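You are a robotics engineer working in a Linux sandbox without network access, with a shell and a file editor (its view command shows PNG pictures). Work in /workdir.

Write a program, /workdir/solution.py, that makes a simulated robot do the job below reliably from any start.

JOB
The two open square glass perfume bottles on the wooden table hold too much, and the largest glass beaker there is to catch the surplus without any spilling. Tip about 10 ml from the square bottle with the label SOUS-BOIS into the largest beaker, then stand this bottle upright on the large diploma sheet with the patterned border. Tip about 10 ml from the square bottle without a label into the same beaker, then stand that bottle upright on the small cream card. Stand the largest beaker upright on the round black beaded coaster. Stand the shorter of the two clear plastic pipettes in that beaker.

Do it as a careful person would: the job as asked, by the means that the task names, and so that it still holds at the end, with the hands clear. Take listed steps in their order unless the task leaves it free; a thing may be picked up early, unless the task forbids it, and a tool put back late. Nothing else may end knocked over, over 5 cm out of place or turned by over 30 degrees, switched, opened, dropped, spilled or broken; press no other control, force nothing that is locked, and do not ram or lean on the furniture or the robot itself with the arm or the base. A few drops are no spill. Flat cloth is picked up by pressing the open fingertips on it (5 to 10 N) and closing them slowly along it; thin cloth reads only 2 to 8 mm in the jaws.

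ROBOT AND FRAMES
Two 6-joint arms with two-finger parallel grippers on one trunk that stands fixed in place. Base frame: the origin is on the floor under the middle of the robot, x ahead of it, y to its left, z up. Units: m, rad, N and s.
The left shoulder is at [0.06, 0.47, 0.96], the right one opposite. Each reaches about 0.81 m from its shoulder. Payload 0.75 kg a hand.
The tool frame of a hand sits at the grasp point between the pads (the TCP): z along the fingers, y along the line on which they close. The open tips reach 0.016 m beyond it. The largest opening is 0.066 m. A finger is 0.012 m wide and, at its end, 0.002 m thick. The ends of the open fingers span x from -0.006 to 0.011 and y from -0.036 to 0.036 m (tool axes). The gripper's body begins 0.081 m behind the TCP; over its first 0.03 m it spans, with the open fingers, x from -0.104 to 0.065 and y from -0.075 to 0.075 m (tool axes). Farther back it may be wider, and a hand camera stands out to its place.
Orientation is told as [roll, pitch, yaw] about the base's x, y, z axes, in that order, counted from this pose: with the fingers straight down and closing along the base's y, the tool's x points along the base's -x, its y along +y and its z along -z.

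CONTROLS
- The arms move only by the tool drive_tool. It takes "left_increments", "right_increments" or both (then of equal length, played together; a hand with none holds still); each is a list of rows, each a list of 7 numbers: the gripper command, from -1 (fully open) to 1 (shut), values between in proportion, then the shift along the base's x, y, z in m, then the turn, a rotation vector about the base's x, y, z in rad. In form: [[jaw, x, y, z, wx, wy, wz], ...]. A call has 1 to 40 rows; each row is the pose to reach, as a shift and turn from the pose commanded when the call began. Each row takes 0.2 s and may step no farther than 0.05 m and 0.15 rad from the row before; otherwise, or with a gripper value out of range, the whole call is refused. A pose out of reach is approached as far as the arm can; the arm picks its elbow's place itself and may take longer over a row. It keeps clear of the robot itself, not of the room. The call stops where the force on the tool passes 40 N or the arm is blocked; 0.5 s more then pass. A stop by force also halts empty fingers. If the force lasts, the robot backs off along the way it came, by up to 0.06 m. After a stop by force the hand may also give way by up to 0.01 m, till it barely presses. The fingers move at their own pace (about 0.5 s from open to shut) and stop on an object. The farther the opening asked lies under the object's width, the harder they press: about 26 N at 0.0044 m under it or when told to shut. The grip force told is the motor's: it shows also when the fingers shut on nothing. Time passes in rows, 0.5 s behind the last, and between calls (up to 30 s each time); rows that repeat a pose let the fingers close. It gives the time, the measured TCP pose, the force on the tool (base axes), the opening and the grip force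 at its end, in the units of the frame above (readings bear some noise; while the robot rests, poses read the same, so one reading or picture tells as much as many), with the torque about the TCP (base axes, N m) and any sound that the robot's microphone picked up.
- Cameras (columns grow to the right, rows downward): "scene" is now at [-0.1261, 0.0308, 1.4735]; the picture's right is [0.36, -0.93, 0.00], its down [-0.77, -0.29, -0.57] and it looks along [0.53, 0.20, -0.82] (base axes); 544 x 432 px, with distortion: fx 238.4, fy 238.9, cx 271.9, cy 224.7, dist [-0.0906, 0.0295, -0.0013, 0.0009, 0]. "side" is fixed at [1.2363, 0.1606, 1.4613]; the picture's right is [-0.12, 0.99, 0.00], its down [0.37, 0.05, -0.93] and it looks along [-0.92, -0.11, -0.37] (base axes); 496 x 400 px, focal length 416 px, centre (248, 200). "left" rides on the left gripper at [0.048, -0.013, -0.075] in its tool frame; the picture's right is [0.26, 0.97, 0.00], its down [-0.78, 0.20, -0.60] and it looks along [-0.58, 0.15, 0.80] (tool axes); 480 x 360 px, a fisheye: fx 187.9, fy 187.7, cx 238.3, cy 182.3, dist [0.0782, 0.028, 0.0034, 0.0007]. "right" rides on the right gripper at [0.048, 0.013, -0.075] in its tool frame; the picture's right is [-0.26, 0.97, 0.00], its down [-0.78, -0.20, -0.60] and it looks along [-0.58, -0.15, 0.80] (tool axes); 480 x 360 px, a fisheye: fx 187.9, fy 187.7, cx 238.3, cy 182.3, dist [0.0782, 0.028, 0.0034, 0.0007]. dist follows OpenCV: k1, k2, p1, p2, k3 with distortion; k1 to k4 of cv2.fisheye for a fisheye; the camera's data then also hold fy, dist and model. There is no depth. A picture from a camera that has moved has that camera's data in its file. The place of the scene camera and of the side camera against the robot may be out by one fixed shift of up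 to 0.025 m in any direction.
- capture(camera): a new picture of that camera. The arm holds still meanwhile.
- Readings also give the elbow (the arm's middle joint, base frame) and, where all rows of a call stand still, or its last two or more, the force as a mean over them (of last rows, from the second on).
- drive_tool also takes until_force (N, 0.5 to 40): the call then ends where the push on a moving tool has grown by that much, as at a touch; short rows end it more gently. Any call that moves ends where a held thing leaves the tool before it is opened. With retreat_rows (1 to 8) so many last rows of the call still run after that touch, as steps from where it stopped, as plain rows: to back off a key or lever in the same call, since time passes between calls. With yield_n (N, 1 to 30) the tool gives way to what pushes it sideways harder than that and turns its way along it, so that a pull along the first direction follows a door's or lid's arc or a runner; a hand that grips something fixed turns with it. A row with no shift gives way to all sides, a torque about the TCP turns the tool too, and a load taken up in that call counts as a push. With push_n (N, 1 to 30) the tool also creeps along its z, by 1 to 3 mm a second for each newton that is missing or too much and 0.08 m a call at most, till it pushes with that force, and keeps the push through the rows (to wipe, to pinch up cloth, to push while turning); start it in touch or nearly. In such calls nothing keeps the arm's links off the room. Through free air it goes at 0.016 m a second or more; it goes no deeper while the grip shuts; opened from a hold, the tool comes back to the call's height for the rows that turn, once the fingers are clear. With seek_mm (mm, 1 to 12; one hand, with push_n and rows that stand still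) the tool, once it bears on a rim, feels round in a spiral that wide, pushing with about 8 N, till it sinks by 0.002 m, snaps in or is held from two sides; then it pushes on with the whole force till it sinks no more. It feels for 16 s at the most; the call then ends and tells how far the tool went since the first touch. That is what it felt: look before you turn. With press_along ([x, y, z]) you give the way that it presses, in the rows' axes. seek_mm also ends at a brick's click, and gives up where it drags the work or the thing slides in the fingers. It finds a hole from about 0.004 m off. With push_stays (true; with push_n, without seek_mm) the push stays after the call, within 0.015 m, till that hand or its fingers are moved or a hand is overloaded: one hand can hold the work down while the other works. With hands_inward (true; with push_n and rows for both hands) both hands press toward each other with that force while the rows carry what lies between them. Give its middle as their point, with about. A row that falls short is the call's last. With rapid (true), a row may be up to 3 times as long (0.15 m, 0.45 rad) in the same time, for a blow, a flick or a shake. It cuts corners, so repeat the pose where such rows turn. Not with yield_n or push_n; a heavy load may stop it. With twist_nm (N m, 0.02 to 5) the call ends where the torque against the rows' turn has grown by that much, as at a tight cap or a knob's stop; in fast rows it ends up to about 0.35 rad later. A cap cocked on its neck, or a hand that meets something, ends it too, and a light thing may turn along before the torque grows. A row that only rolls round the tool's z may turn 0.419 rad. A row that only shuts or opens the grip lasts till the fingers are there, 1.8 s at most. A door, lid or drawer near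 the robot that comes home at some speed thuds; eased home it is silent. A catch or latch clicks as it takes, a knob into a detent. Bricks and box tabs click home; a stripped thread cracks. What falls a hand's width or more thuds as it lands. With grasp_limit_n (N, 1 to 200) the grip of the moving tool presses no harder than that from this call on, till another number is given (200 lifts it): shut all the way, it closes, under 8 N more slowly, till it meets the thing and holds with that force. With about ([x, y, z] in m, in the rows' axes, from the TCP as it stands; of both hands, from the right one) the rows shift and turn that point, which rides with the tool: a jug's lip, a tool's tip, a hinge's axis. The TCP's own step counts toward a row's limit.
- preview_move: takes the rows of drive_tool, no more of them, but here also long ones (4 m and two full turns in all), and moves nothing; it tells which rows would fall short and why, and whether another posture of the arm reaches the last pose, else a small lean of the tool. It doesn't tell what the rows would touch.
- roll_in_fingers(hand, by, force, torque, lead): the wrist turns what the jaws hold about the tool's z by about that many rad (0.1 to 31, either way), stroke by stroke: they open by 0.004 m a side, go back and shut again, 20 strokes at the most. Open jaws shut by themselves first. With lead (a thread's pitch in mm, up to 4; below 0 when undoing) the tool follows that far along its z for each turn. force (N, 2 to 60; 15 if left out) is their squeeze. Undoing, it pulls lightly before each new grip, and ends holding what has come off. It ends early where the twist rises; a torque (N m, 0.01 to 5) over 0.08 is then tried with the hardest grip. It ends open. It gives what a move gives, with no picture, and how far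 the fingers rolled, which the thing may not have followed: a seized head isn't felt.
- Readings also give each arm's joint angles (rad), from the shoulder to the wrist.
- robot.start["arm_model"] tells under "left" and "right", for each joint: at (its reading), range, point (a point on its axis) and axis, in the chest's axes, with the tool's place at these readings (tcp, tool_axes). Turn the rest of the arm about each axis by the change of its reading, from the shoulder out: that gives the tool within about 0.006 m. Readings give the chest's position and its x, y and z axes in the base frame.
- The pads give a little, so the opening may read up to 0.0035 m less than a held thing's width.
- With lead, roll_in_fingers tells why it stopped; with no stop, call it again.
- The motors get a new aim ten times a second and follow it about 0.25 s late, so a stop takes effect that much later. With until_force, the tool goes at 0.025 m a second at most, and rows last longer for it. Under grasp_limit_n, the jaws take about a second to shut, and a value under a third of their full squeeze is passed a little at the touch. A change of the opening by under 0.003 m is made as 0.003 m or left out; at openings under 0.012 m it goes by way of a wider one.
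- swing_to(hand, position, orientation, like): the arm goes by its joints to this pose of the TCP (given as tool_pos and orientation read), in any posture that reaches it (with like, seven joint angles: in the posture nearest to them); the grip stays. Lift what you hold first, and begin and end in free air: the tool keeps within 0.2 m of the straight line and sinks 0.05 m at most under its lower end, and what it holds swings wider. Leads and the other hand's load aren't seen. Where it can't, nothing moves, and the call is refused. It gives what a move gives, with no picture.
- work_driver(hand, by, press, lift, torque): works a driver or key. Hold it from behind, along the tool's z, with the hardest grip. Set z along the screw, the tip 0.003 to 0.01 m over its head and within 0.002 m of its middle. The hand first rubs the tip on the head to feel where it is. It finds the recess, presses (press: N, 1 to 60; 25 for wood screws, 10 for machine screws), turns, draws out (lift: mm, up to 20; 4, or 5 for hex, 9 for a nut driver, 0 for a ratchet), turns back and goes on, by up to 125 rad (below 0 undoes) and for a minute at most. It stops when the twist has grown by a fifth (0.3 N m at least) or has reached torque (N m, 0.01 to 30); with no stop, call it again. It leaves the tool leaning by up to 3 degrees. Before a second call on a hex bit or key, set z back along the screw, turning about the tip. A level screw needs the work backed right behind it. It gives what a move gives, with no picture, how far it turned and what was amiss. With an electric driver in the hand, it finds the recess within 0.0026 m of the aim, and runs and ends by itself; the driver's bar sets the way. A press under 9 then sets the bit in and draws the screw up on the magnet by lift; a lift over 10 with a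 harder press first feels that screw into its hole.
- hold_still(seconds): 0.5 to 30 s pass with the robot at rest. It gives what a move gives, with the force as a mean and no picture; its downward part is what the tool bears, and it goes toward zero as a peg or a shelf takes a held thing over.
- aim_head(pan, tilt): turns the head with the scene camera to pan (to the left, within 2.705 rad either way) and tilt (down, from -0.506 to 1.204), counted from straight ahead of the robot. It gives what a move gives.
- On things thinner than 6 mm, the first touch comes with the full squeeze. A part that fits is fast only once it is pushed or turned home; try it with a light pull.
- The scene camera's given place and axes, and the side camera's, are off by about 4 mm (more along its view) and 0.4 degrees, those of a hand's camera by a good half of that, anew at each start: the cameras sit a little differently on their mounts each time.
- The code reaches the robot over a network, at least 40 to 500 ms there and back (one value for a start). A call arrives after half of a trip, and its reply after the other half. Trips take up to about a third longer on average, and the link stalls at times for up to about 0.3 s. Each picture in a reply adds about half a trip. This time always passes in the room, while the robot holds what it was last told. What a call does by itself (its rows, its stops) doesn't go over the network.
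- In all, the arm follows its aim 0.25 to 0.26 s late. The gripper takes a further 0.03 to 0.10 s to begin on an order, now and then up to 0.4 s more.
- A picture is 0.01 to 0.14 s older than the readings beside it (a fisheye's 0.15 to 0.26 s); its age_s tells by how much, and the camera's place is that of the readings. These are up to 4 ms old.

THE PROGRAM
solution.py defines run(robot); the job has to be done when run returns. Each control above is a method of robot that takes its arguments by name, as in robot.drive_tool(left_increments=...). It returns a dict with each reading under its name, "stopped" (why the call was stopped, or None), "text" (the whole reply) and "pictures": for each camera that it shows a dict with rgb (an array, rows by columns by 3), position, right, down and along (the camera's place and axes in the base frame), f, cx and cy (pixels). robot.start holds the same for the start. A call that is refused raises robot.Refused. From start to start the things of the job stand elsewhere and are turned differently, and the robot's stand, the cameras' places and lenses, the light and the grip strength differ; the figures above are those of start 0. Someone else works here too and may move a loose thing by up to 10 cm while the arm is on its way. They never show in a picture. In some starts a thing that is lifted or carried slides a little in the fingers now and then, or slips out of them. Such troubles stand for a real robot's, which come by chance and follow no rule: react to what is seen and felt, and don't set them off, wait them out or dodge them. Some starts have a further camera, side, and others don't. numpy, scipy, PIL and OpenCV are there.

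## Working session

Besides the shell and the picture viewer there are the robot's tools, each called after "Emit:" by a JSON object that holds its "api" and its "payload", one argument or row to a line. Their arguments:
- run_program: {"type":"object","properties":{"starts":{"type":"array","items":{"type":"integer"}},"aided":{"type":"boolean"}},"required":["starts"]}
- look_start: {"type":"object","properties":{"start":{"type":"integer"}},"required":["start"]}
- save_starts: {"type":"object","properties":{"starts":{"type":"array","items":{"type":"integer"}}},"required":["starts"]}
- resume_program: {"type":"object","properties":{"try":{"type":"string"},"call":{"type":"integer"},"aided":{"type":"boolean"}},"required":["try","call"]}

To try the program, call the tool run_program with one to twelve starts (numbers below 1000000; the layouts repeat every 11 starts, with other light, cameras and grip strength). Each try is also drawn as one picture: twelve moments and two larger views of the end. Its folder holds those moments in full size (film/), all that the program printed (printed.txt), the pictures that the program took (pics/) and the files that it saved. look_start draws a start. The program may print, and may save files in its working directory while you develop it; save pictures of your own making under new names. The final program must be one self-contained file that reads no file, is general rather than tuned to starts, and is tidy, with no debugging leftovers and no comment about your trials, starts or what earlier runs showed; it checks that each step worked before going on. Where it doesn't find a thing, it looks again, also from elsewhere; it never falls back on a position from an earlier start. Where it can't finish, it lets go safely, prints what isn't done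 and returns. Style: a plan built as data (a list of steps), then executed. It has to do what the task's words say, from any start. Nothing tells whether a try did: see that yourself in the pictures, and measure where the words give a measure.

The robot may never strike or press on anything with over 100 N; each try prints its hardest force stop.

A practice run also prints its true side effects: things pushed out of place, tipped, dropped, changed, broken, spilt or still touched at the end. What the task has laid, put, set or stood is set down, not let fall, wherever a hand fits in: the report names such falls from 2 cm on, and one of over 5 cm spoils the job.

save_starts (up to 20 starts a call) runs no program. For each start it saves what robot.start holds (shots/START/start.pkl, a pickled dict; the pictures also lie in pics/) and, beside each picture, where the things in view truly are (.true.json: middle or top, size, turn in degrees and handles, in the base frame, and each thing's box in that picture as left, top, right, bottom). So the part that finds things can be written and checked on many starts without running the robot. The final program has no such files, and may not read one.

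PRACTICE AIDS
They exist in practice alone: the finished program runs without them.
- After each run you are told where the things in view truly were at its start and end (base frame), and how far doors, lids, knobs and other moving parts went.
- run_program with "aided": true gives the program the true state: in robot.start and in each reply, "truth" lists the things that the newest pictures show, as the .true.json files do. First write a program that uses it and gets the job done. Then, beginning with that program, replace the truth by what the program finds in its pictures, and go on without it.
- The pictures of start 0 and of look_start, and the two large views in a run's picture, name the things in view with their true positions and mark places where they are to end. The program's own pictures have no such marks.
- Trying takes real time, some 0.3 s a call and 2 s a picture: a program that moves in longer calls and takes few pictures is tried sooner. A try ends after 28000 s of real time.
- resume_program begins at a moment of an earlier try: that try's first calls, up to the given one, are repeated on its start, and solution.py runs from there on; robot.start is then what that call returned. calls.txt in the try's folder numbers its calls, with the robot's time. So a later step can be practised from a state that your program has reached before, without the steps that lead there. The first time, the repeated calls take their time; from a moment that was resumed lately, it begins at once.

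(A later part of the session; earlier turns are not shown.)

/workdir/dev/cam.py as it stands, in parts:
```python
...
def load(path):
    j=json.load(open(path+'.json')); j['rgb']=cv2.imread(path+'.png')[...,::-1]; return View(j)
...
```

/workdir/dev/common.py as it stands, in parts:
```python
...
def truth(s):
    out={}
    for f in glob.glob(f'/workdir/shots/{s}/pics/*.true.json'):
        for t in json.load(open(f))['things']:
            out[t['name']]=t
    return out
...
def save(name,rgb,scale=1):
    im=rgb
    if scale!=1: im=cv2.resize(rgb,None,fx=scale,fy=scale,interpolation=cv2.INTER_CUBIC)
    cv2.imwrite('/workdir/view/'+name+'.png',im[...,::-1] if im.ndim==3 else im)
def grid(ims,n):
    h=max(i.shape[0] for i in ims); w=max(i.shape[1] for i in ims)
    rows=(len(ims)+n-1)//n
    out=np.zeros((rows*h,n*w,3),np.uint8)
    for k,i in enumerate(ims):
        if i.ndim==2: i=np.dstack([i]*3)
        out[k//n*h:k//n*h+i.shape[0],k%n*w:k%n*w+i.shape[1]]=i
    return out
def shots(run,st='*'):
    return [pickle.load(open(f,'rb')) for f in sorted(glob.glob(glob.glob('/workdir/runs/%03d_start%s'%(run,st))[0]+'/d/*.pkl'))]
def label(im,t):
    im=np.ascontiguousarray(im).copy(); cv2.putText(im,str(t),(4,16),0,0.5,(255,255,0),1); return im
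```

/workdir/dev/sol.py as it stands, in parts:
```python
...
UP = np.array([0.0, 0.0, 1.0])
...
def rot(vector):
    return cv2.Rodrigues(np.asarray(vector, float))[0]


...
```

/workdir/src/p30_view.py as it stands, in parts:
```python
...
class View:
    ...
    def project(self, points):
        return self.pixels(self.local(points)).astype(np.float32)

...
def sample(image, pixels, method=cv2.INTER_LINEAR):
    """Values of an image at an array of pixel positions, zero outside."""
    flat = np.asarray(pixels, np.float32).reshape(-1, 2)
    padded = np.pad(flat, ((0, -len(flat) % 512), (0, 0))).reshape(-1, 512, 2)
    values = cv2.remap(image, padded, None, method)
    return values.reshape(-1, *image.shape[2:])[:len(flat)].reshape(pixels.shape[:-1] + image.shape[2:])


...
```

```bash
cd /workdir; cat dev/common.py dev/kin.py dev/ds.py dev/t_cal.py dev/build.py solution.py
```

```text
import pickle, json, glob, os, numpy as np, cv2
def truth(s):
    out={}
    for f in glob.glob(f'/workdir/shots/{s}/pics/*.true.json'):
        for t in json.load(open(f))['things']:
            out[t['name']]=t
    return out
def start(s): return pickle.load(open(f'/workdir/shots/{s}/start.pkl','rb'))
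def save(name,rgb,scale=1):
    im=rgb
    if scale!=1: im=cv2.resize(rgb,None,fx=scale,fy=scale,interpolation=cv2.INTER_CUBIC)
    cv2.imwrite('/workdir/view/'+name+'.png',im[...,::-1] if im.ndim==3 else im)
def grid(ims,n):
    h=max(i.shape[0] for i in ims); w=max(i.shape[1] for i in ims)
    rows=(len(ims)+n-1)//n
    out=np.zeros((rows*h,n*w,3),np.uint8)
    for k,i in enumerate(ims):
        if i.ndim==2: i=np.dstack([i]*3)
        out[k//n*h:k//n*h+i.shape[0],k%n*w:k%n*w+i.shape[1]]=i
    return out
def shots(run,st='*'):
    return [pickle.load(open(f,'rb')) for f in sorted(glob.glob(glob.glob('/workdir/runs/%03d_start%s'%(run,st))[0]+'/d/*.pkl'))]
def label(im,t):
    im=np.ascontiguousarray(im).copy(); cv2.putText(im,str(t),(4,16),0,0.5,(255,255,0),1); return im
import numpy as np, cv2, json, pickle, os
from scipy.spatial.transform import Rotation as Rot
R0=np.diag([-1.,1,-1]); UP=np.array([0,0,1.])
def rot(v): return cv2.Rodrigues(np.asarray(v,float))[0]
def rotvec(R): return Rot.from_matrix(R).as_rotvec()
def tool_R(az,pitch,roll=0):
    z=np.array([np.cos(az)*np.cos(pitch),np.sin(az)*np.cos(pitch),-np.sin(pitch)])
    y=np.array([-np.sin(az),np.cos(az),0]); x=np.cross(y,z)
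    return np.c_[x,y,z]@rot([0,0,roll])
L1,L2,L3,OFF=0.3059,0.300,0.1998,0.1974
LO=np.array([-3.054,-1.815,0.035,-3.054,-1.8326,-3.054]); HI=np.array([3.054,1.2217,3.1067,3.054,2.199,3.054])
def shoulder(h): return np.array([0.06,0.47 if h=='left' else -0.47,0.96])
def ik(h,p,R):
    w=p-L3*R[:,2]-shoulder(h); r=np.hypot(w[0],w[1]); d=np.hypot(r,w[2])
    c=(d*d-L1*L1-L2*L2)/(2*L1*L2)
    if abs(c)>1: return None
    e=np.arccos(c); q1=np.arctan2(w[1],w[0])
    a=np.arctan2(r,w[2])-np.arctan2(L2*np.sin(e),L1+L2*np.cos(e))
    M=(rot([0,0,q1])@rot([0,a+e,0])).T@R
    return np.array([q1,a-OFF,e+OFF,np.arctan2(M[1,2],M[0,2]),np.arccos(np.clip(M[2,2],-1,1)),np.arctan2(M[2,1],-M[2,0])])
class Dev:
    def __init__(s,robot):
        s.robot=robot; s.r=robot.start; s.log=[]; s.n=0
        s.cmd={h:s.read(h) for h in('left','right')}; s.jaw={'left':-1,'right':-1}
        if os.path.exists('/workdir/dev/cmd.pkl') and robot.start['clock']>0:
            s.cmd,s.jaw=pickle.load(open('/workdir/dev/cmd.pkl','rb'))
    def read(s,h): return np.array(s.r[h+'_tool_pos']),Rot.from_euler('xyz',s.r[h+'_orientation']).as_matrix()@R0
    def path(s,h,poses,jaw=None,v=0.03,w=0.1,hold=0,**kw):
        if jaw is not None: s.jaw[h]=jaw
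        seq=[]; pa,Ra=s.cmd[h]
        for p,R in poses:
            p=np.array(p,float); rv=rotvec(R@Ra.T); n=int(max(np.linalg.norm(p-pa)/v,np.linalg.norm(rv)/w))+1
            seq+=[(pa+(p-pa)*k/n,rot(rv*k/n)@Ra) for k in range(1,n+1)]; pa,Ra=p,R
        seq+=[seq[-1]]*hold
        for i in range(0,len(seq),40):
            p0,Rc=s.cmd[h]; part=seq[i:i+40]
            s.r=s.robot.drive_tool(**{h+'_increments':[[s.jaw[h],*(p-p0),*rotvec(R@Rc.T)] for p,R in part]},**kw)
            s.cmd[h]=part[-1]
            if s.r['stopped']: print('STOP',s.r['text'][:300]); s.cmd[h]=s.read(h); break
        p,R=s.read(h); pc,Rc=s.cmd[h]
        print(h,'t%.1f'%s.r['clock'],'p',p,'e',((p-pc)*1000).round(1),np.degrees(rotvec(R@Rc.T)).round(2),'q',np.delete(s.r[h+'_joint angles'],2),'F',s.r[h+'_ft_force'],'gap',s.r[h+'_finger_gap'],s.r[h+'_finger_force'],[l for l in s.r['text'].split('\n') if not l.startswith(('left','right','chest','head','clock'))])
        return s.r
    def go(s,h,p,R,**kw): return s.path(h,[(p,R)],**kw)
    def cap(s,c,tag=''):
        r=s.robot.capture(camera=c); pic=r['pictures'][c]
        os.makedirs('d',exist_ok=True)
        pickle.dump(dict(pic=pic,cam=c,r={k:v for k,v in s.r.items() if k not in('pictures','arm_model')},truth=r.get('truth'),cmd=dict(s.cmd),tag=tag),open('d/%03d_%s.pkl'%(s.n,c),'wb')); s.n+=1
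        s.truth=r.get('truth')
        return pic
    def done(s): pickle.dump((s.cmd,s.jaw),open('cmd.pkl','wb'))
def fk(h,q):
    Rz=rot([0,0,q[0]]); a=q[1]+OFF; b=q[1]+q[2]
    w=shoulder(h)+Rz@np.array([L1*np.sin(a)+L2*np.sin(b),0,L1*np.cos(a)+L2*np.cos(b)])
    R=Rz@rot([0,b,0])@rot([0,0,q[3]])@rot([0,q[4],0])@rot([0,0,q[5]])
    return w+L3*R[:,2],R
def qread(h,r):
    q=np.delete(r[h+'_joint angles'],2)
    return q*np.array([-1,1,1,-1,1,-1]) if h=='left' else q
BOX=np.array([[x,y,z] for x in(-0.104,0.065) for y in(-0.075,0.075) for z in(-0.081,-0.12)]+[[0,y,0.016] for y in(-.036,.036)])
def safe(h,q,zmin,xmax):
    if q is None or (q<LO+0.1).any() or (q>HI-0.1).any() or q[4]<0.25 or q[2]<0.65: return False
    p,R=fk(h,q); P=p+BOX@R.T
    return P[:,2].min()>zmin and not ((P[:,0]>xmax)&(P[:,2]<1.2)).any() and P[:,0].min()>0.05
def jpath(h,qa,qb):
    n=int(np.abs(qb-qa).max()/0.08)+1
    return [qa+(qb-qa)*k/n for k in range(1,n+1)]
from common import *
import sol
from sol import *
np.set_printoptions(precision=2,suppress=True,linewidth=200)
def mkview(s,arms):
    h=s['cam']
    if h not in HANDS: return View(s['pic'],h)
    tp=told_pose(s['r'],h); v=View(s['pic'],h,arms[h].inverse(tp),None,s['r'][h+'_finger_gap']); v.mount=tp.inverse()@v.told
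    return v
def arms_of(st): return {h:Kinematics(start(st%11),h) for h in HANDS}
from ds import *
import sys,time
for st in map(int,sys.argv[1:]):
    S=shots(5,st); T=truth(st); c=np.array(T['scent test card']['centre']); lo,hi=c[:2]+[-0.22,-0.25],c[:2]+[0.25,0.52]
    for sel in (range(19),[0,2,4,6,13,17],[1,3,5,7,14,18]):
        arms=arms_of(st); head=mkview(S[0],arms); V=[mkview(S[2+19*k+i],arms) for k in (0,1) for i in sel]
        t=time.time(); g=calibrate(arms,head,V,lo,hi,0.95)
        print(st,len(sel),'%.1fs'%(time.time()-t),'z %.4f'%g.z,'head',head.pose.offset_from(head.told)*1000)
        for h in HANDS: print('   ',arms[h].offsets*1000,arms[h].mount_error*1000, 'res',np.array([v.pose.offset_from(arms[h].camera(v)) for v in V if v.camera==h]).std(0)*1000)
        if len(sel)==19:
            pickle.dump((arms,head,V,g.z),open(f'cache/cal5_{st}.pkl','wb')); full=arms; VV=V
        else:
            print('    tcp diff',[np.sqrt(np.mean([(arms[h].forward(v.joints+arms[h].offsets).offset_from(full[h].forward(v.joints+full[h].offsets)))**2 for v in VV if v.camera==h],0))*1000 for h in HANDS])
import glob,sys
src=''.join(open(f).read() for f in sorted(glob.glob('/workdir/src/p*.py')))
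open('/workdir/dev/sol.py','w').write(src)
import sys; sys.path.insert(0,'/workdir/dev')
from kin import *
def run(robot):
    d=Dev(robot); T={t['name']:t for t in robot.start['truth']}
    card=np.array(T['scent test card']['centre']); rng=np.random.default_rng(int(robot.start['head pan, tilt'][0]*1000)%1000)
    xmax=card[0]+0.06
    d.cap('scene'); d.cap('scene')
    for h in ('left','right'):
        q0=q=ik(h,*d.cmd[h]); n=0
        for it in range(200000):
            p=card+[rng.uniform(-0.22,0.02),rng.uniform(-0.25,0.35),rng.uniform(0.11,0.26)]
            v=p-shoulder(h); roll=rng.normal(0,0.3) if n<12 else rng.uniform(2,2.9)*(1 if n<16 else -1)
            qn=ik(h,p,tool_R(np.arctan2(v[1],v[0])+rng.uniform(-1.4,1.4)*(1 if n<12 else 0.4),rng.uniform(0.7,1.6) if n<12 else rng.uniform(0.5,1),roll))
            if not safe(h,qn,1.06,xmax): continue
            P=jpath(h,q,qn)
            if not all(safe(h,x,1.06,xmax) for x in P): continue
            if n==18 and not all(safe(h,x,1.06,xmax) for x in jpath(h,qn,q0)): continue
            d.path(h,[fk(h,x) for x in P],v=0.049,w=0.149); d.cap(h); q=qn; n+=1
            if n==19: break
        d.path(h,[fk(h,x) for x in jpath(h,q,q0)],v=0.049,w=0.149)
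```

View /workdir/start0/pics/000_scene.png

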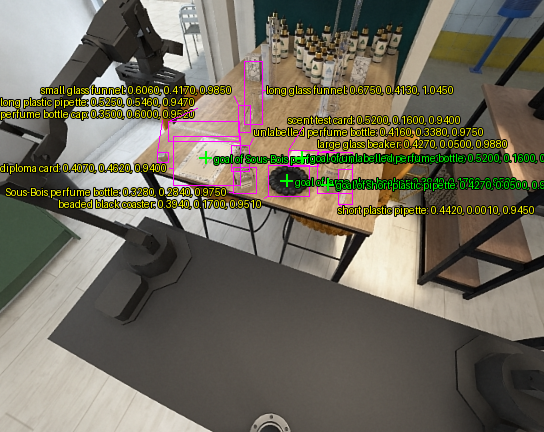

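```bash
cd /workdir/dev; python -c "
from common import *
import numpy as np
for s in range(11):
    T=truth(s)
    print(s)
    for k,t in T.items():
        if s==0 or any(w in k for w in ('square','bottle','250','largest','coaster','card','diploma','pipette')): print('   ',k,t.get('centre',t.get('top')),t.get('size'),t.get('turn',t.get('yaw')))
    if s==0: print(list(T.values())[0])
" | head -130
```

```text
0
    Sous-Bois perfume bottle [0.328, 0.284, 0.975] [0.058, 0.034, 0.071] -48.0
    large glass beaker [0.427, 0.05, 0.988] [0.072, 0.072, 0.095] -90.0
    diploma card [0.407, 0.462, 0.94] [0.205, 0.147, 0.001] -178.0
    unlabelled perfume bottle [0.416, 0.338, 0.975] [0.058, 0.034, 0.071] 0.0
    scent test card [0.52, 0.16, 0.94] [0.09, 0.055, 0.001] -90.0
    beaded black coaster [0.394, 0.17, 0.951] [0.125, 0.125, 0.021] -176.0
    short plastic pipette [0.442, 0.001, 0.945] [0.013, 0.013, 0.156] -90.0
    perfume bottle cap [0.35, 0.6, 0.952] [0.028, 0.028, 0.024] -90.0
    long plastic pipette [0.525, 0.546, 0.947] [0.02, 0.02, 0.299] -177.0
    small glass funnel [0.606, 0.417, 0.985] [0.048, 0.045, 0.09] -90.0
    long glass funnel [0.675, 0.413, 1.045] [0.075, 0.071, 0.21] -90.0
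{'name': 'Sous-Bois perfume bottle', 'centre': [0.328, 0.284, 0.975], 'size': [0.058, 0.034, 0.071], 'yaw': -48.0, 'tilt': 0, 'foot_top_z': [0.94, 1.011], 'box': [57, 59, 121, 112]}
1
    Sous-Bois perfume bottle [0.289, 0.018, 0.975] [0.058, 0.034, 0.071] -41.0
    diploma card [0.357, 0.212, 0.94] [0.205, 0.147, 0.001] -178.0
    unlabelled perfume bottle [0.354, 0.098, 0.975] [0.058, 0.034, 0.071] 157.0
    scent test card [0.47, -0.09, 0.94] [0.09, 0.055, 0.001] -90.0
    beaded black coaster [0.35, -0.1, 0.951] [0.125, 0.125, 0.021] -90.0
    short plastic pipette [0.392, -0.249, 0.945] [0.013, 0.013, 0.156] -90.0
    perfume bottle cap [0.3, 0.35, 0.952] [0.028, 0.028, 0.024] -90.0
    long plastic pipette [0.475, 0.296, 0.947] [0.02, 0.02, 0.299] -177.0
2
    Sous-Bois perfume bottle [0.365, -0.097, 0.975] [0.058, 0.034, 0.071] 96.0
    diploma card [0.457, 0.062, 0.94] [0.205, 0.147, 0.001] -178.0
    unlabelled perfume bottle [0.465, -0.135, 0.975] [0.058, 0.034, 0.071] -114.0
    scent test card [0.57, -0.24, 0.94] [0.09, 0.055, 0.001] -90.0
    beaded black coaster [0.45, -0.25, 0.951] [0.125, 0.125, 0.021] -90.0
    perfume bottle cap [0.4, 0.2, 0.952] [0.028, 0.028, 0.024] -90.0
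    long plastic pipette [0.575, 0.146, 0.947] [0.02, 0.02, 0.299] -177.0
3
    Sous-Bois perfume bottle [0.339, 0.031, 0.975] [0.058, 0.034, 0.071] -178.0
    diploma card [0.357, 0.212, 0.94] [0.205, 0.147, 0.001] -178.0
    unlabelled perfume bottle [0.45, 0.062, 0.975] [0.058, 0.034, 0.071] 12.0
    scent test card [0.47, -0.09, 0.94] [0.09, 0.055, 0.001] -90.0
    beaded black coaster [0.341, -0.069, 0.951] [0.125, 0.125, 0.021] -85.0
    short plastic pipette [0.392, -0.249, 0.945] [0.013, 0.013, 0.156] -90.0
    perfume bottle cap [0.3, 0.35, 0.952] [0.028, 0.028, 0.024] -90.0
    long plastic pipette [0.475, 0.296, 0.947] [0.02, 0.02, 0.299] -177.0
4
    Sous-Bois perfume bottle [0.343, 0.347, 0.975] [0.058, 0.034, 0.071] 52.0
    diploma card [0.407, 0.462, 0.94] [0.205, 0.147, 0.001] -178.0
    unlabelled perfume bottle [0.433, 0.291, 0.975] [0.058, 0.034, 0.071] 123.0
    scent test card [0.52, 0.16, 0.94] [0.09, 0.055, 0.001] -90.0
    beaded black coaster [0.4, 0.15, 0.951] [0.125, 0.125, 0.021] -90.0
    short plastic pipette [0.442, 0.001, 0.945] [0.013, 0.013, 0.156] -90.0
    perfume bottle cap [0.35, 0.6, 0.952] [0.028, 0.028, 0.024] -90.0
    long plastic pipette [0.525, 0.546, 0.947] [0.02, 0.02, 0.299] -177.0
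5
    Sous-Bois perfume bottle [0.375, 0.266, 0.975] [0.058, 0.034, 0.071] -108.0
    diploma card [0.407, 0.462, 0.94] [0.205, 0.147, 0.001] -178.0
    unlabelled perfume bottle [0.421, 0.344, 0.975] [0.058, 0.034, 0.071] -73.0
    scent test card [0.52, 0.16, 0.94] [0.09, 0.055, 0.001] -90.0
    beaded black coaster [0.4, 0.15, 0.951] [0.125, 0.125, 0.021] -90.0
    short plastic pipette [0.442, 0.001, 0.945] [0.013, 0.013, 0.156] -90.0
    perfume bottle cap [0.35, 0.6, 0.952] [0.028, 0.028, 0.024] -90.0
    long plastic pipette [0.525, 0.546, 0.947] [0.02, 0.02, 0.299] -177.0
6
    Sous-Bois perfume bottle [0.388, -0.036, 0.975] [0.058, 0.034, 0.071] -103.0
    diploma card [0.407, 0.162, 0.94] [0.205, 0.147, 0.001] -178.0
    unlabelled perfume bottle [0.383, 0.047, 0.975] [0.058, 0.034, 0.071] -6.0
    scent test card [0.52, -0.14, 0.94] [0.09, 0.055, 0.001] -90.0
    beaded black coaster [0.4, -0.15, 0.951] [0.125, 0.125, 0.021] -90.0
    short plastic pipette [0.442, -0.299, 0.945] [0.013, 0.013, 0.156] -90.0
    perfume bottle cap [0.35, 0.3, 0.952] [0.028, 0.028, 0.024] -90.0
    long plastic pipette [0.525, 0.246, 0.947] [0.02, 0.02, 0.299] -177.0
7
    Sous-Bois perfume bottle [0.274, 0.01, 0.975] [0.058, 0.034, 0.071] -40.0
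    diploma card [0.357, 0.212, 0.94] [0.205, 0.147, 0.001] -178.0
    unlabelled perfume bottle [0.366, 0.03, 0.975] [0.058, 0.034, 0.071] -16.0
    scent test card [0.47, -0.09, 0.94] [0.09, 0.055, 0.001] -90.0
    beaded black coaster [0.35, -0.1, 0.951] [0.125, 0.125, 0.021] -90.0
    short plastic pipette [0.392, -0.249, 0.945] [0.013, 0.013, 0.156] -90.0
    perfume bottle cap [0.3, 0.35, 0.952] [0.028, 0.028, 0.024] -90.0
    long plastic pipette [0.475, 0.296, 0.947] [0.02, 0.02, 0.299] -177.0
8
    Sous-Bois perfume bottle [0.283, 0.249, 0.975] [0.058, 0.034, 0.071] 30.0
    diploma card [0.357, 0.412, 0.94] [0.205, 0.147, 0.001] -178.0
    unlabelled perfume bottle [0.364, 0.257, 0.975] [0.058, 0.034, 0.071] 98.0
    scent test card [0.47, 0.11, 0.94] [0.09, 0.055, 0.001] -90.0
    beaded black coaster [0.35, 0.1, 0.951] [0.125, 0.125, 0.021] -90.0
    short plastic pipette [0.392, -0.049, 0.945] [0.013, 0.013, 0.156] -90.0
    perfume bottle cap [0.3, 0.55, 0.952] [0.028, 0.028, 0.024] -90.0
    long plastic pipette [0.475, 0.496, 0.947] [0.02, 0.02, 0.299] -177.0
9
    Sous-Bois perfume bottle [0.302, 0.212, 0.975] [0.058, 0.034, 0.071] 162.0
    diploma card [0.357, 0.412, 0.94] [0.205, 0.147, 0.001] -178.0
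    unlabelled perfume bottle [0.389, 0.248, 0.975] [0.058, 0.034, 0.071] 102.0
    scent test card [0.47, 0.11, 0.94] [0.09, 0.055, 0.001] -90.0
    beaded black coaster [0.35, 0.1, 0.951] [0.125, 0.125, 0.021] -90.0
    short plastic pipette [0.392, -0.049, 0.945] [0.013, 0.013, 0.156] -90.0
    perfume bottle cap [0.3, 0.55, 0.952] [0.028, 0.028, 0.024] -90.0
    long plastic pipette [0.475, 0.496, 0.947] [0.02, 0.02, 0.299] -177.0
10
    Sous-Bois perfume bottle [0.284, 0.259, 0.975] [0.058, 0.034, 0.071] -80.0
    diploma card [0.357, 0.412, 0.94] [0.205, 0.147, 0.001] -178.0
    unlabelled perfume bottle [0.366, 0.218, 0.975] [0.058, 0.034, 0.071] 75.0
    scent test card [0.47, 0.11, 0.94] [0.09, 0.055, 0.001] -90.0
    beaded black coaster [0.35, 0.1, 0.951] [0.125, 0.125, 0.021] -90.0
    short plastic pipette [0.392, -0.049, 0.945] [0.013, 0.013, 0.156] -90.0
    perfume bottle cap [0.3, 0.55, 0.952] [0.028, 0.028, 0.024] -90.0
    long plastic pipette [0.475, 0.496, 0.947] [0.02, 0.02, 0.299] -177.0
```

```bash
cd /workdir/dev; python build.py; export OMP_NUM_THREADS=1; python -c "
from ds import *
arms,head,V,z=pickle.load(open('cache/cal5_0.pkl','rb'))
save('a',grid([label(v.rgb,i) for i,v in enumerate(V[:12])],4),0.8)
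"; ls /workdir/runs/002_start0 /workdir/runs/002_start0/pics | head -60
```

```text
/workdir/runs/002_start0:
calls.txt
film
film.png
pics
printed.txt
solution.py

/workdir/runs/002_start0/pics:
000_left.json
000_left.png
000_right.json
000_right.png
000_scene.json
000_scene.png
000_side.json
000_side.png
003_left.json
003_left.png
007_left.json
007_left.png
010_left.json
010_left.png
013_left.json
013_left.png
017_right.json
017_right.png
020_right.json
020_right.png
```

View /workdir/view/a.png

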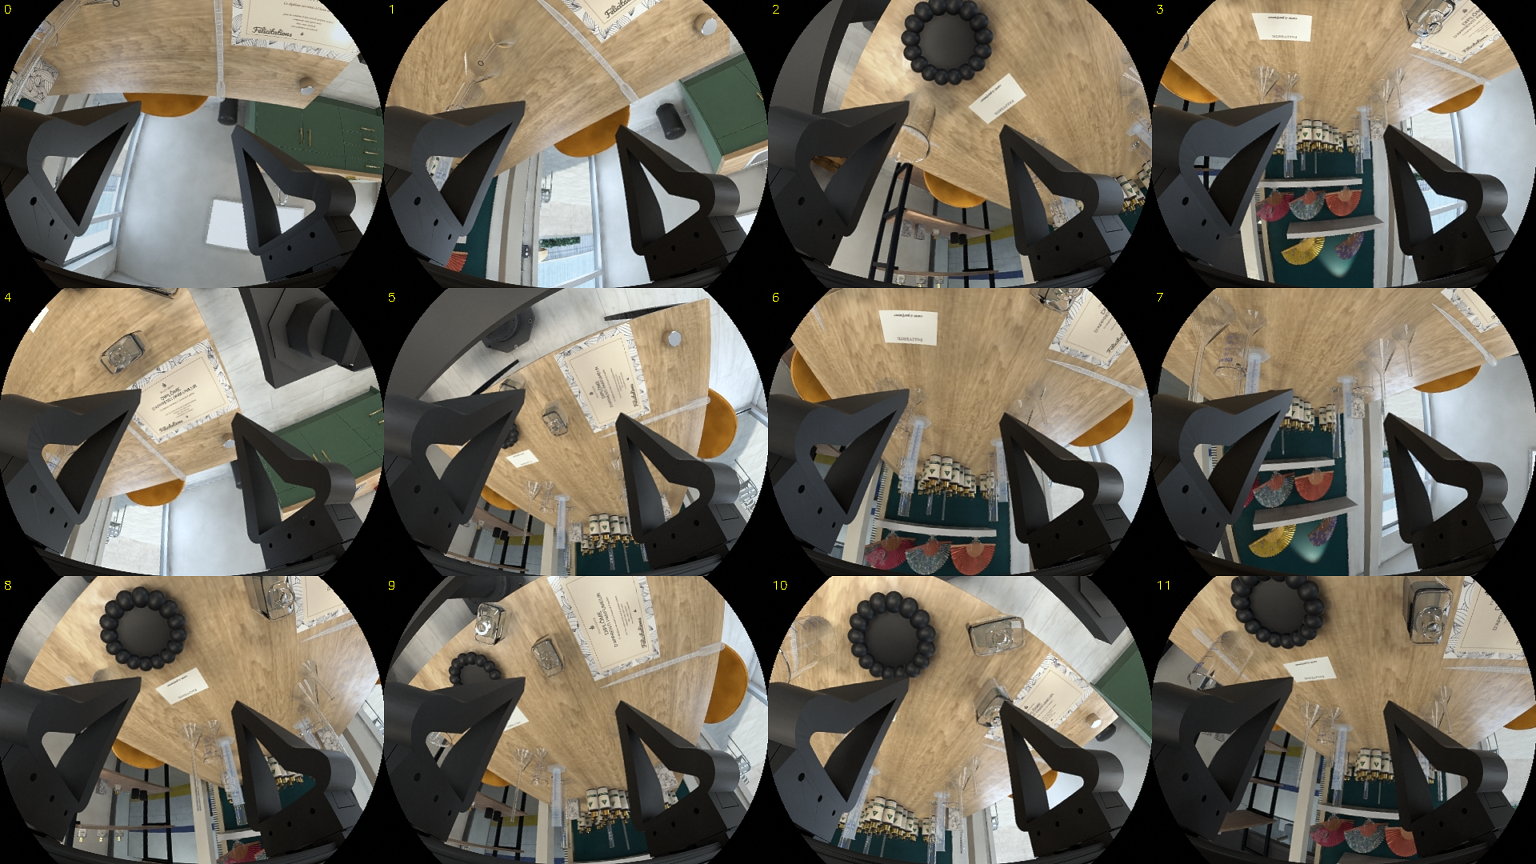

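```bash
cd /workdir/dev; export OMP_NUM_THREADS=1; cat ../runs/003_start0/solution.py | head -50; python -c "
from ds import *
S=shots(3,0); print(len(S)); 
for i,s in enumerate(S): print(i,s['cam'],s['tag'],s['r']['left_tool_pos'],s['r']['left_finger_gap'])
save('a',grid([label(s['pic']['rgb'],i) for i,s in enumerate(S) if s['cam']=='left'][:9],3),1)
"
```

```text
import sys; sys.path.insert(0,'/workdir/dev')
from kin import *
def run(robot):
    d=Dev(robot); T={t['name']:t for t in robot.start['truth']}
    b=np.array(T['Sous-Bois perfume bottle']['centre']); k=np.array(T['large glass beaker']['centre'])
    az=np.radians(-48); a=np.array([np.cos(az),np.sin(az),0]); s=np.cross(UP,a)
    R=tool_R(az,0.72); g=b+[0,0,0.002]
    d.path('left',[(g-0.06*a+0.12*UP,R),(g-0.06*R[:,2],R)]); d.cap('left')
    d.go('left',g,R,v=0.015); d.cap('left')
    d.go('left',g,R,jaw=1,hold=3); d.cap('left')
    d.go('left',g+0.13*UP,R); d.cap('left')
    # observer
    d.path('right',[([0.36,-0.2,1.16],tool_R(0.9,1.1)),([0.385,-0.03,1.07],tool_R(1.0,0.75))]); d.cap('right')
    sg=-1
    def pose(th):
        Q=rot(a*th*sg); lip=np.array([k[0],k[1],1.075])+0.008*s*sg
        l0=np.array([0,0,0.034])-0.006*s*sg
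        return lip-Q@l0, Q@R
    d.path('left',[(pose(0)[0]+0.05*UP,R),(pose(0.6)[0]+0.03*UP,pose(0.6)[1]),pose(1.0)]); d.cap('left'); d.cap('right')
    for th in (65,72,78,84,90,96):
        d.go('left',*pose(np.radians(th)),w=0.03); d.cap('left'); d.cap('right')
        print(th,[t for t in d.truth if 'Sous' in t['name'] or 'large' in t['name']])
    d.path('left',[pose(1.0),(pose(0.6)[0]+0.03*UP,pose(0.6)[1]),(pose(0)[0]+0.05*UP,R)]); d.cap('left'); d.cap('right')
    d.go('left',g+0.13*UP,R); d.cap('left')
    d.done()
22
0 left  [0.2964, 0.3189, 1.0204] 0.066
1 left  [0.3254, 0.2854, 0.9781] 0.066
2 left  [0.326, 0.2843, 0.9782] 0.0338
3 left  [0.3273, 0.2834, 1.0944] 0.0338
4 right  [0.3273, 0.2838, 1.0976] 0.0338
5 left  [0.3968, 0.0231, 1.065] 0.0338
6 right  [0.3968, 0.0231, 1.065] 0.0338
7 left  [0.3971, 0.0236, 1.0673] 0.0338
8 right  [0.3971, 0.0236, 1.0673] 0.0338
9 left  [0.3988, 0.0251, 1.07] 0.0338
10 right  [0.3988, 0.0251, 1.07] 0.0338
11 left  [0.4008, 0.027, 1.0745] 0.0335
12 right  [0.4008, 0.027, 1.0745] 0.0335
13 left  [0.4012, 0.0278, 1.0804] 0.0335
14 right  [0.4012, 0.0278, 1.0804] 0.0335
15 left  [0.4022, 0.0277, 1.0836] 0.0335
16 right  [0.4022, 0.0277, 1.0836] 0.0335
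17 left  [0.4078, 0.0316, 1.0899] 0.0335
18 right  [0.4078, 0.0316, 1.0899] 0.0335
19 left  [0.4175, 0.0384, 1.0632] 0.0338
20 right  [0.4175, 0.0384, 1.0632] 0.0338
21 left  [0.3294, 0.2812, 1.1021] 0.0338
```

View /workdir/view/a.png

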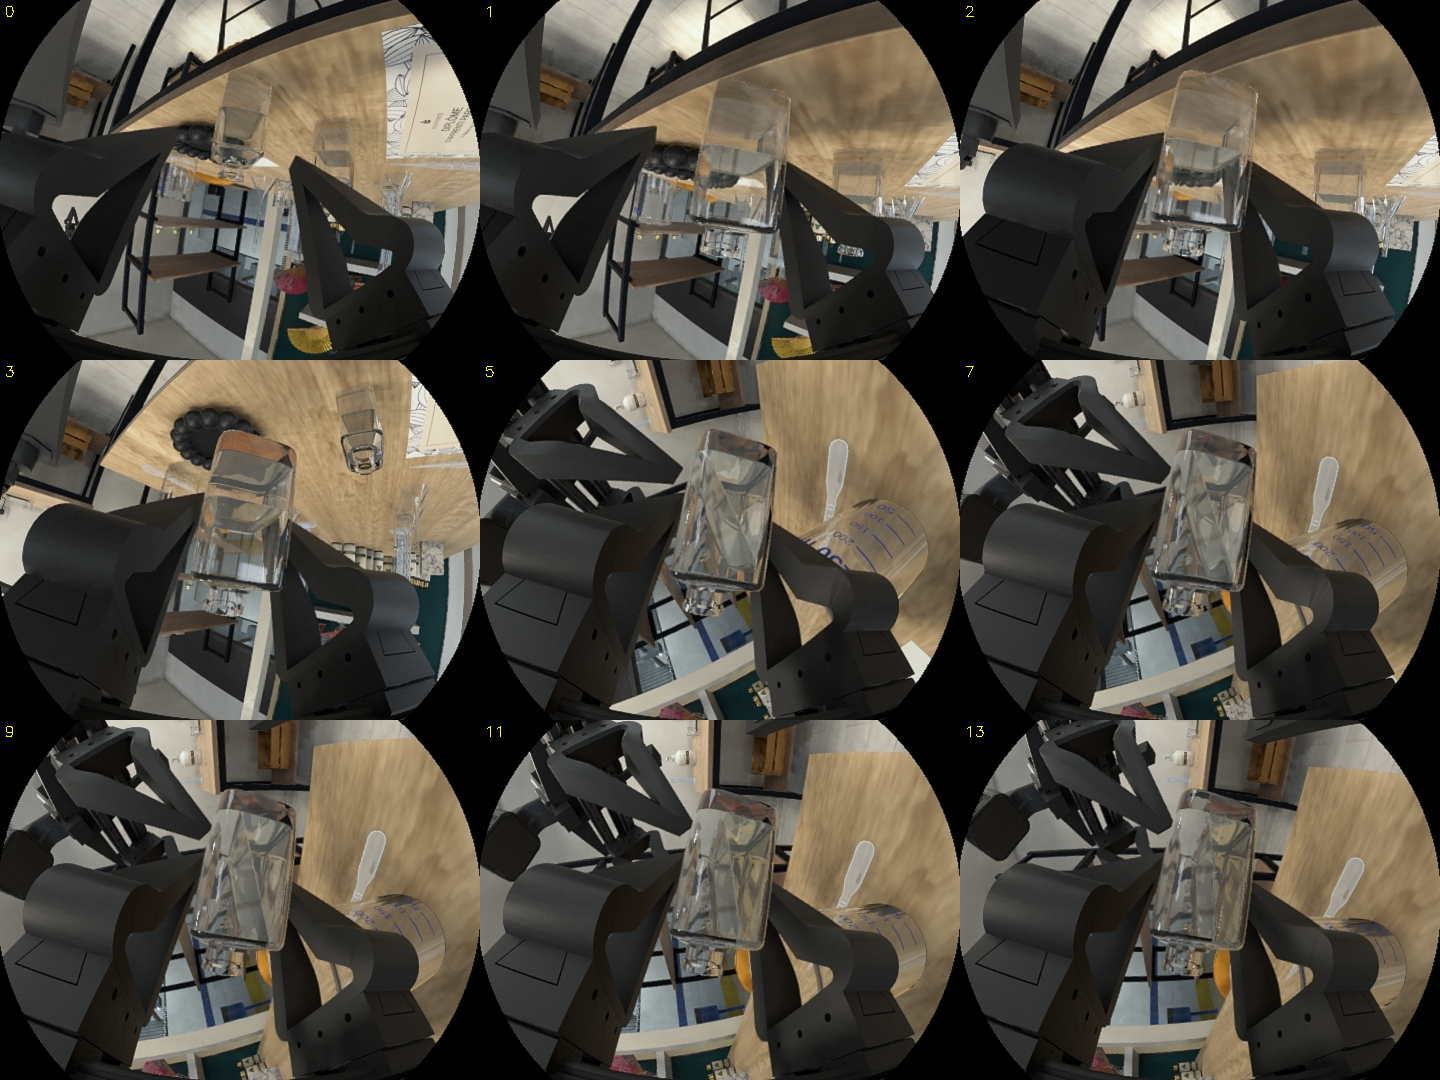

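```bash
cd /workdir/dev; export OMP_NUM_THREADS=1; cat > t_geo.py <<'E'
from ds import *
import sys
def ortho(v,c,half,z,step,yaw=0):
    a=np.arange(-half,half,step); x,y=np.meshgrid(a,a,indexing='ij')
    P=np.stack([x,y,0*x],-1)@rot(yaw*UP).T+[c[0],c[1],z]
    return sample(v.rgb,v.project(P.astype(np.float32)),cv2.INTER_CUBIC)
st=int(sys.argv[1])
arms,head,V,z=pickle.load(open(f'cache/cal5_{st}.pkl','rb')); T=truth(st)
t=T[sys.argv[2]]; c=np.array(t['centre']); rows=[]
def vis(v):
    p=v.project(c); return 20<p[1]<(130 if not 190<p[0]<290 else 250) and np.hypot(p[0]-240,p[1]-180)<220
W=sorted([v for v in V if vis(v)],key=lambda v:np.linalg.norm(v.pose.p-c))[:5]
print([ (v.pose.p-c).round(3) for v in W])
for h in map(float,sys.argv[4:]):
    ims=[ortho(v,c,float(sys.argv[3]),z+h,float(sys.argv[3])/125,np.radians(t['yaw'])) for v in W]
    rows+=[label(i,h) for i in ims]+[np.uint8(np.mean(ims,0))]
save('a',grid(rows,len(W)+1))
E
python t_geo.py 0 'unlabelled perfume bottle' 0.05 0 0.052 0.057 0.071
```

```text
[array([-0.08, -0.04,  0.16]), array([-0.  ,  0.01,  0.21]), array([-0.08,  0.01,  0.2 ]), array([-0.07, -0.08,  0.19]), array([-0.03,  0.08,  0.2 ])]
```

View /workdir/view/a.png

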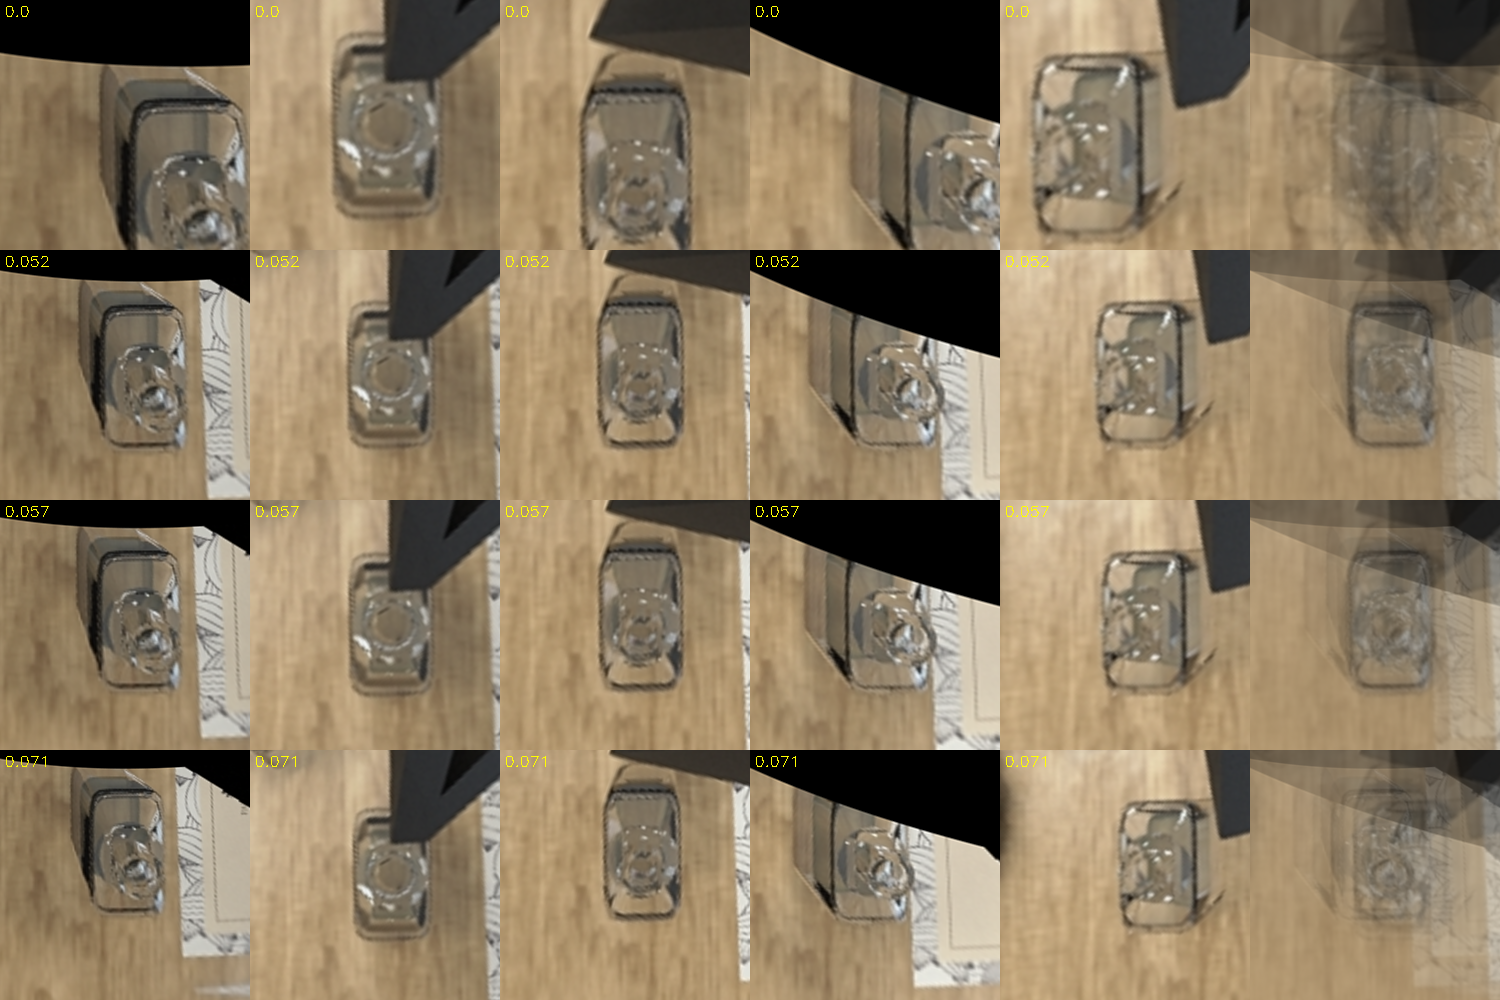

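```bash
cd /workdir/dev; export OMP_NUM_THREADS=1; python t_geo.py 0 'large glass beaker' 0.06 0 0.09 0.095; cp ../view/a.png ../view/b.png;  python t_geo.py 6 'short plastic pipette' 0.1 0.005; cp ../view/a.png ../view/c.png; python t_geo.py 6 'beaded black coaster' 0.075 0.005 0.0105; python -c "
import cv2,numpy as np
a=[cv2.imread('/workdir/view/%s.png'%n) for n in 'bca']
w=max(i.shape[1] for i in a)
cv2.imwrite('/workdir/view/a.png',np.vstack([np.pad(i,((0,0),(0,w-i.shape[1]),(0,0))) for i in a]))"
```

```text
[array([-0.12, -0.03,  0.11]), array([-0.14, -0.08,  0.1 ]), array([-0.11, -0.04,  0.16]), array([-0.12, -0.09,  0.13]), array([-0.06, -0.01,  0.2 ])]
[array([0.03, 0.06, 0.22]), array([-0.15,  0.02,  0.21]), array([-0.12,  0.14,  0.23]), array([-0.12,  0.15,  0.22]), array([-0.13, -0.12,  0.27])]
[array([-0.08, -0.02,  0.2 ]), array([-0.08,  0.  ,  0.21]), array([0.01, 0.15, 0.22]), array([-0.11,  0.04,  0.24]), array([-0.11, -0.13,  0.21])]
```

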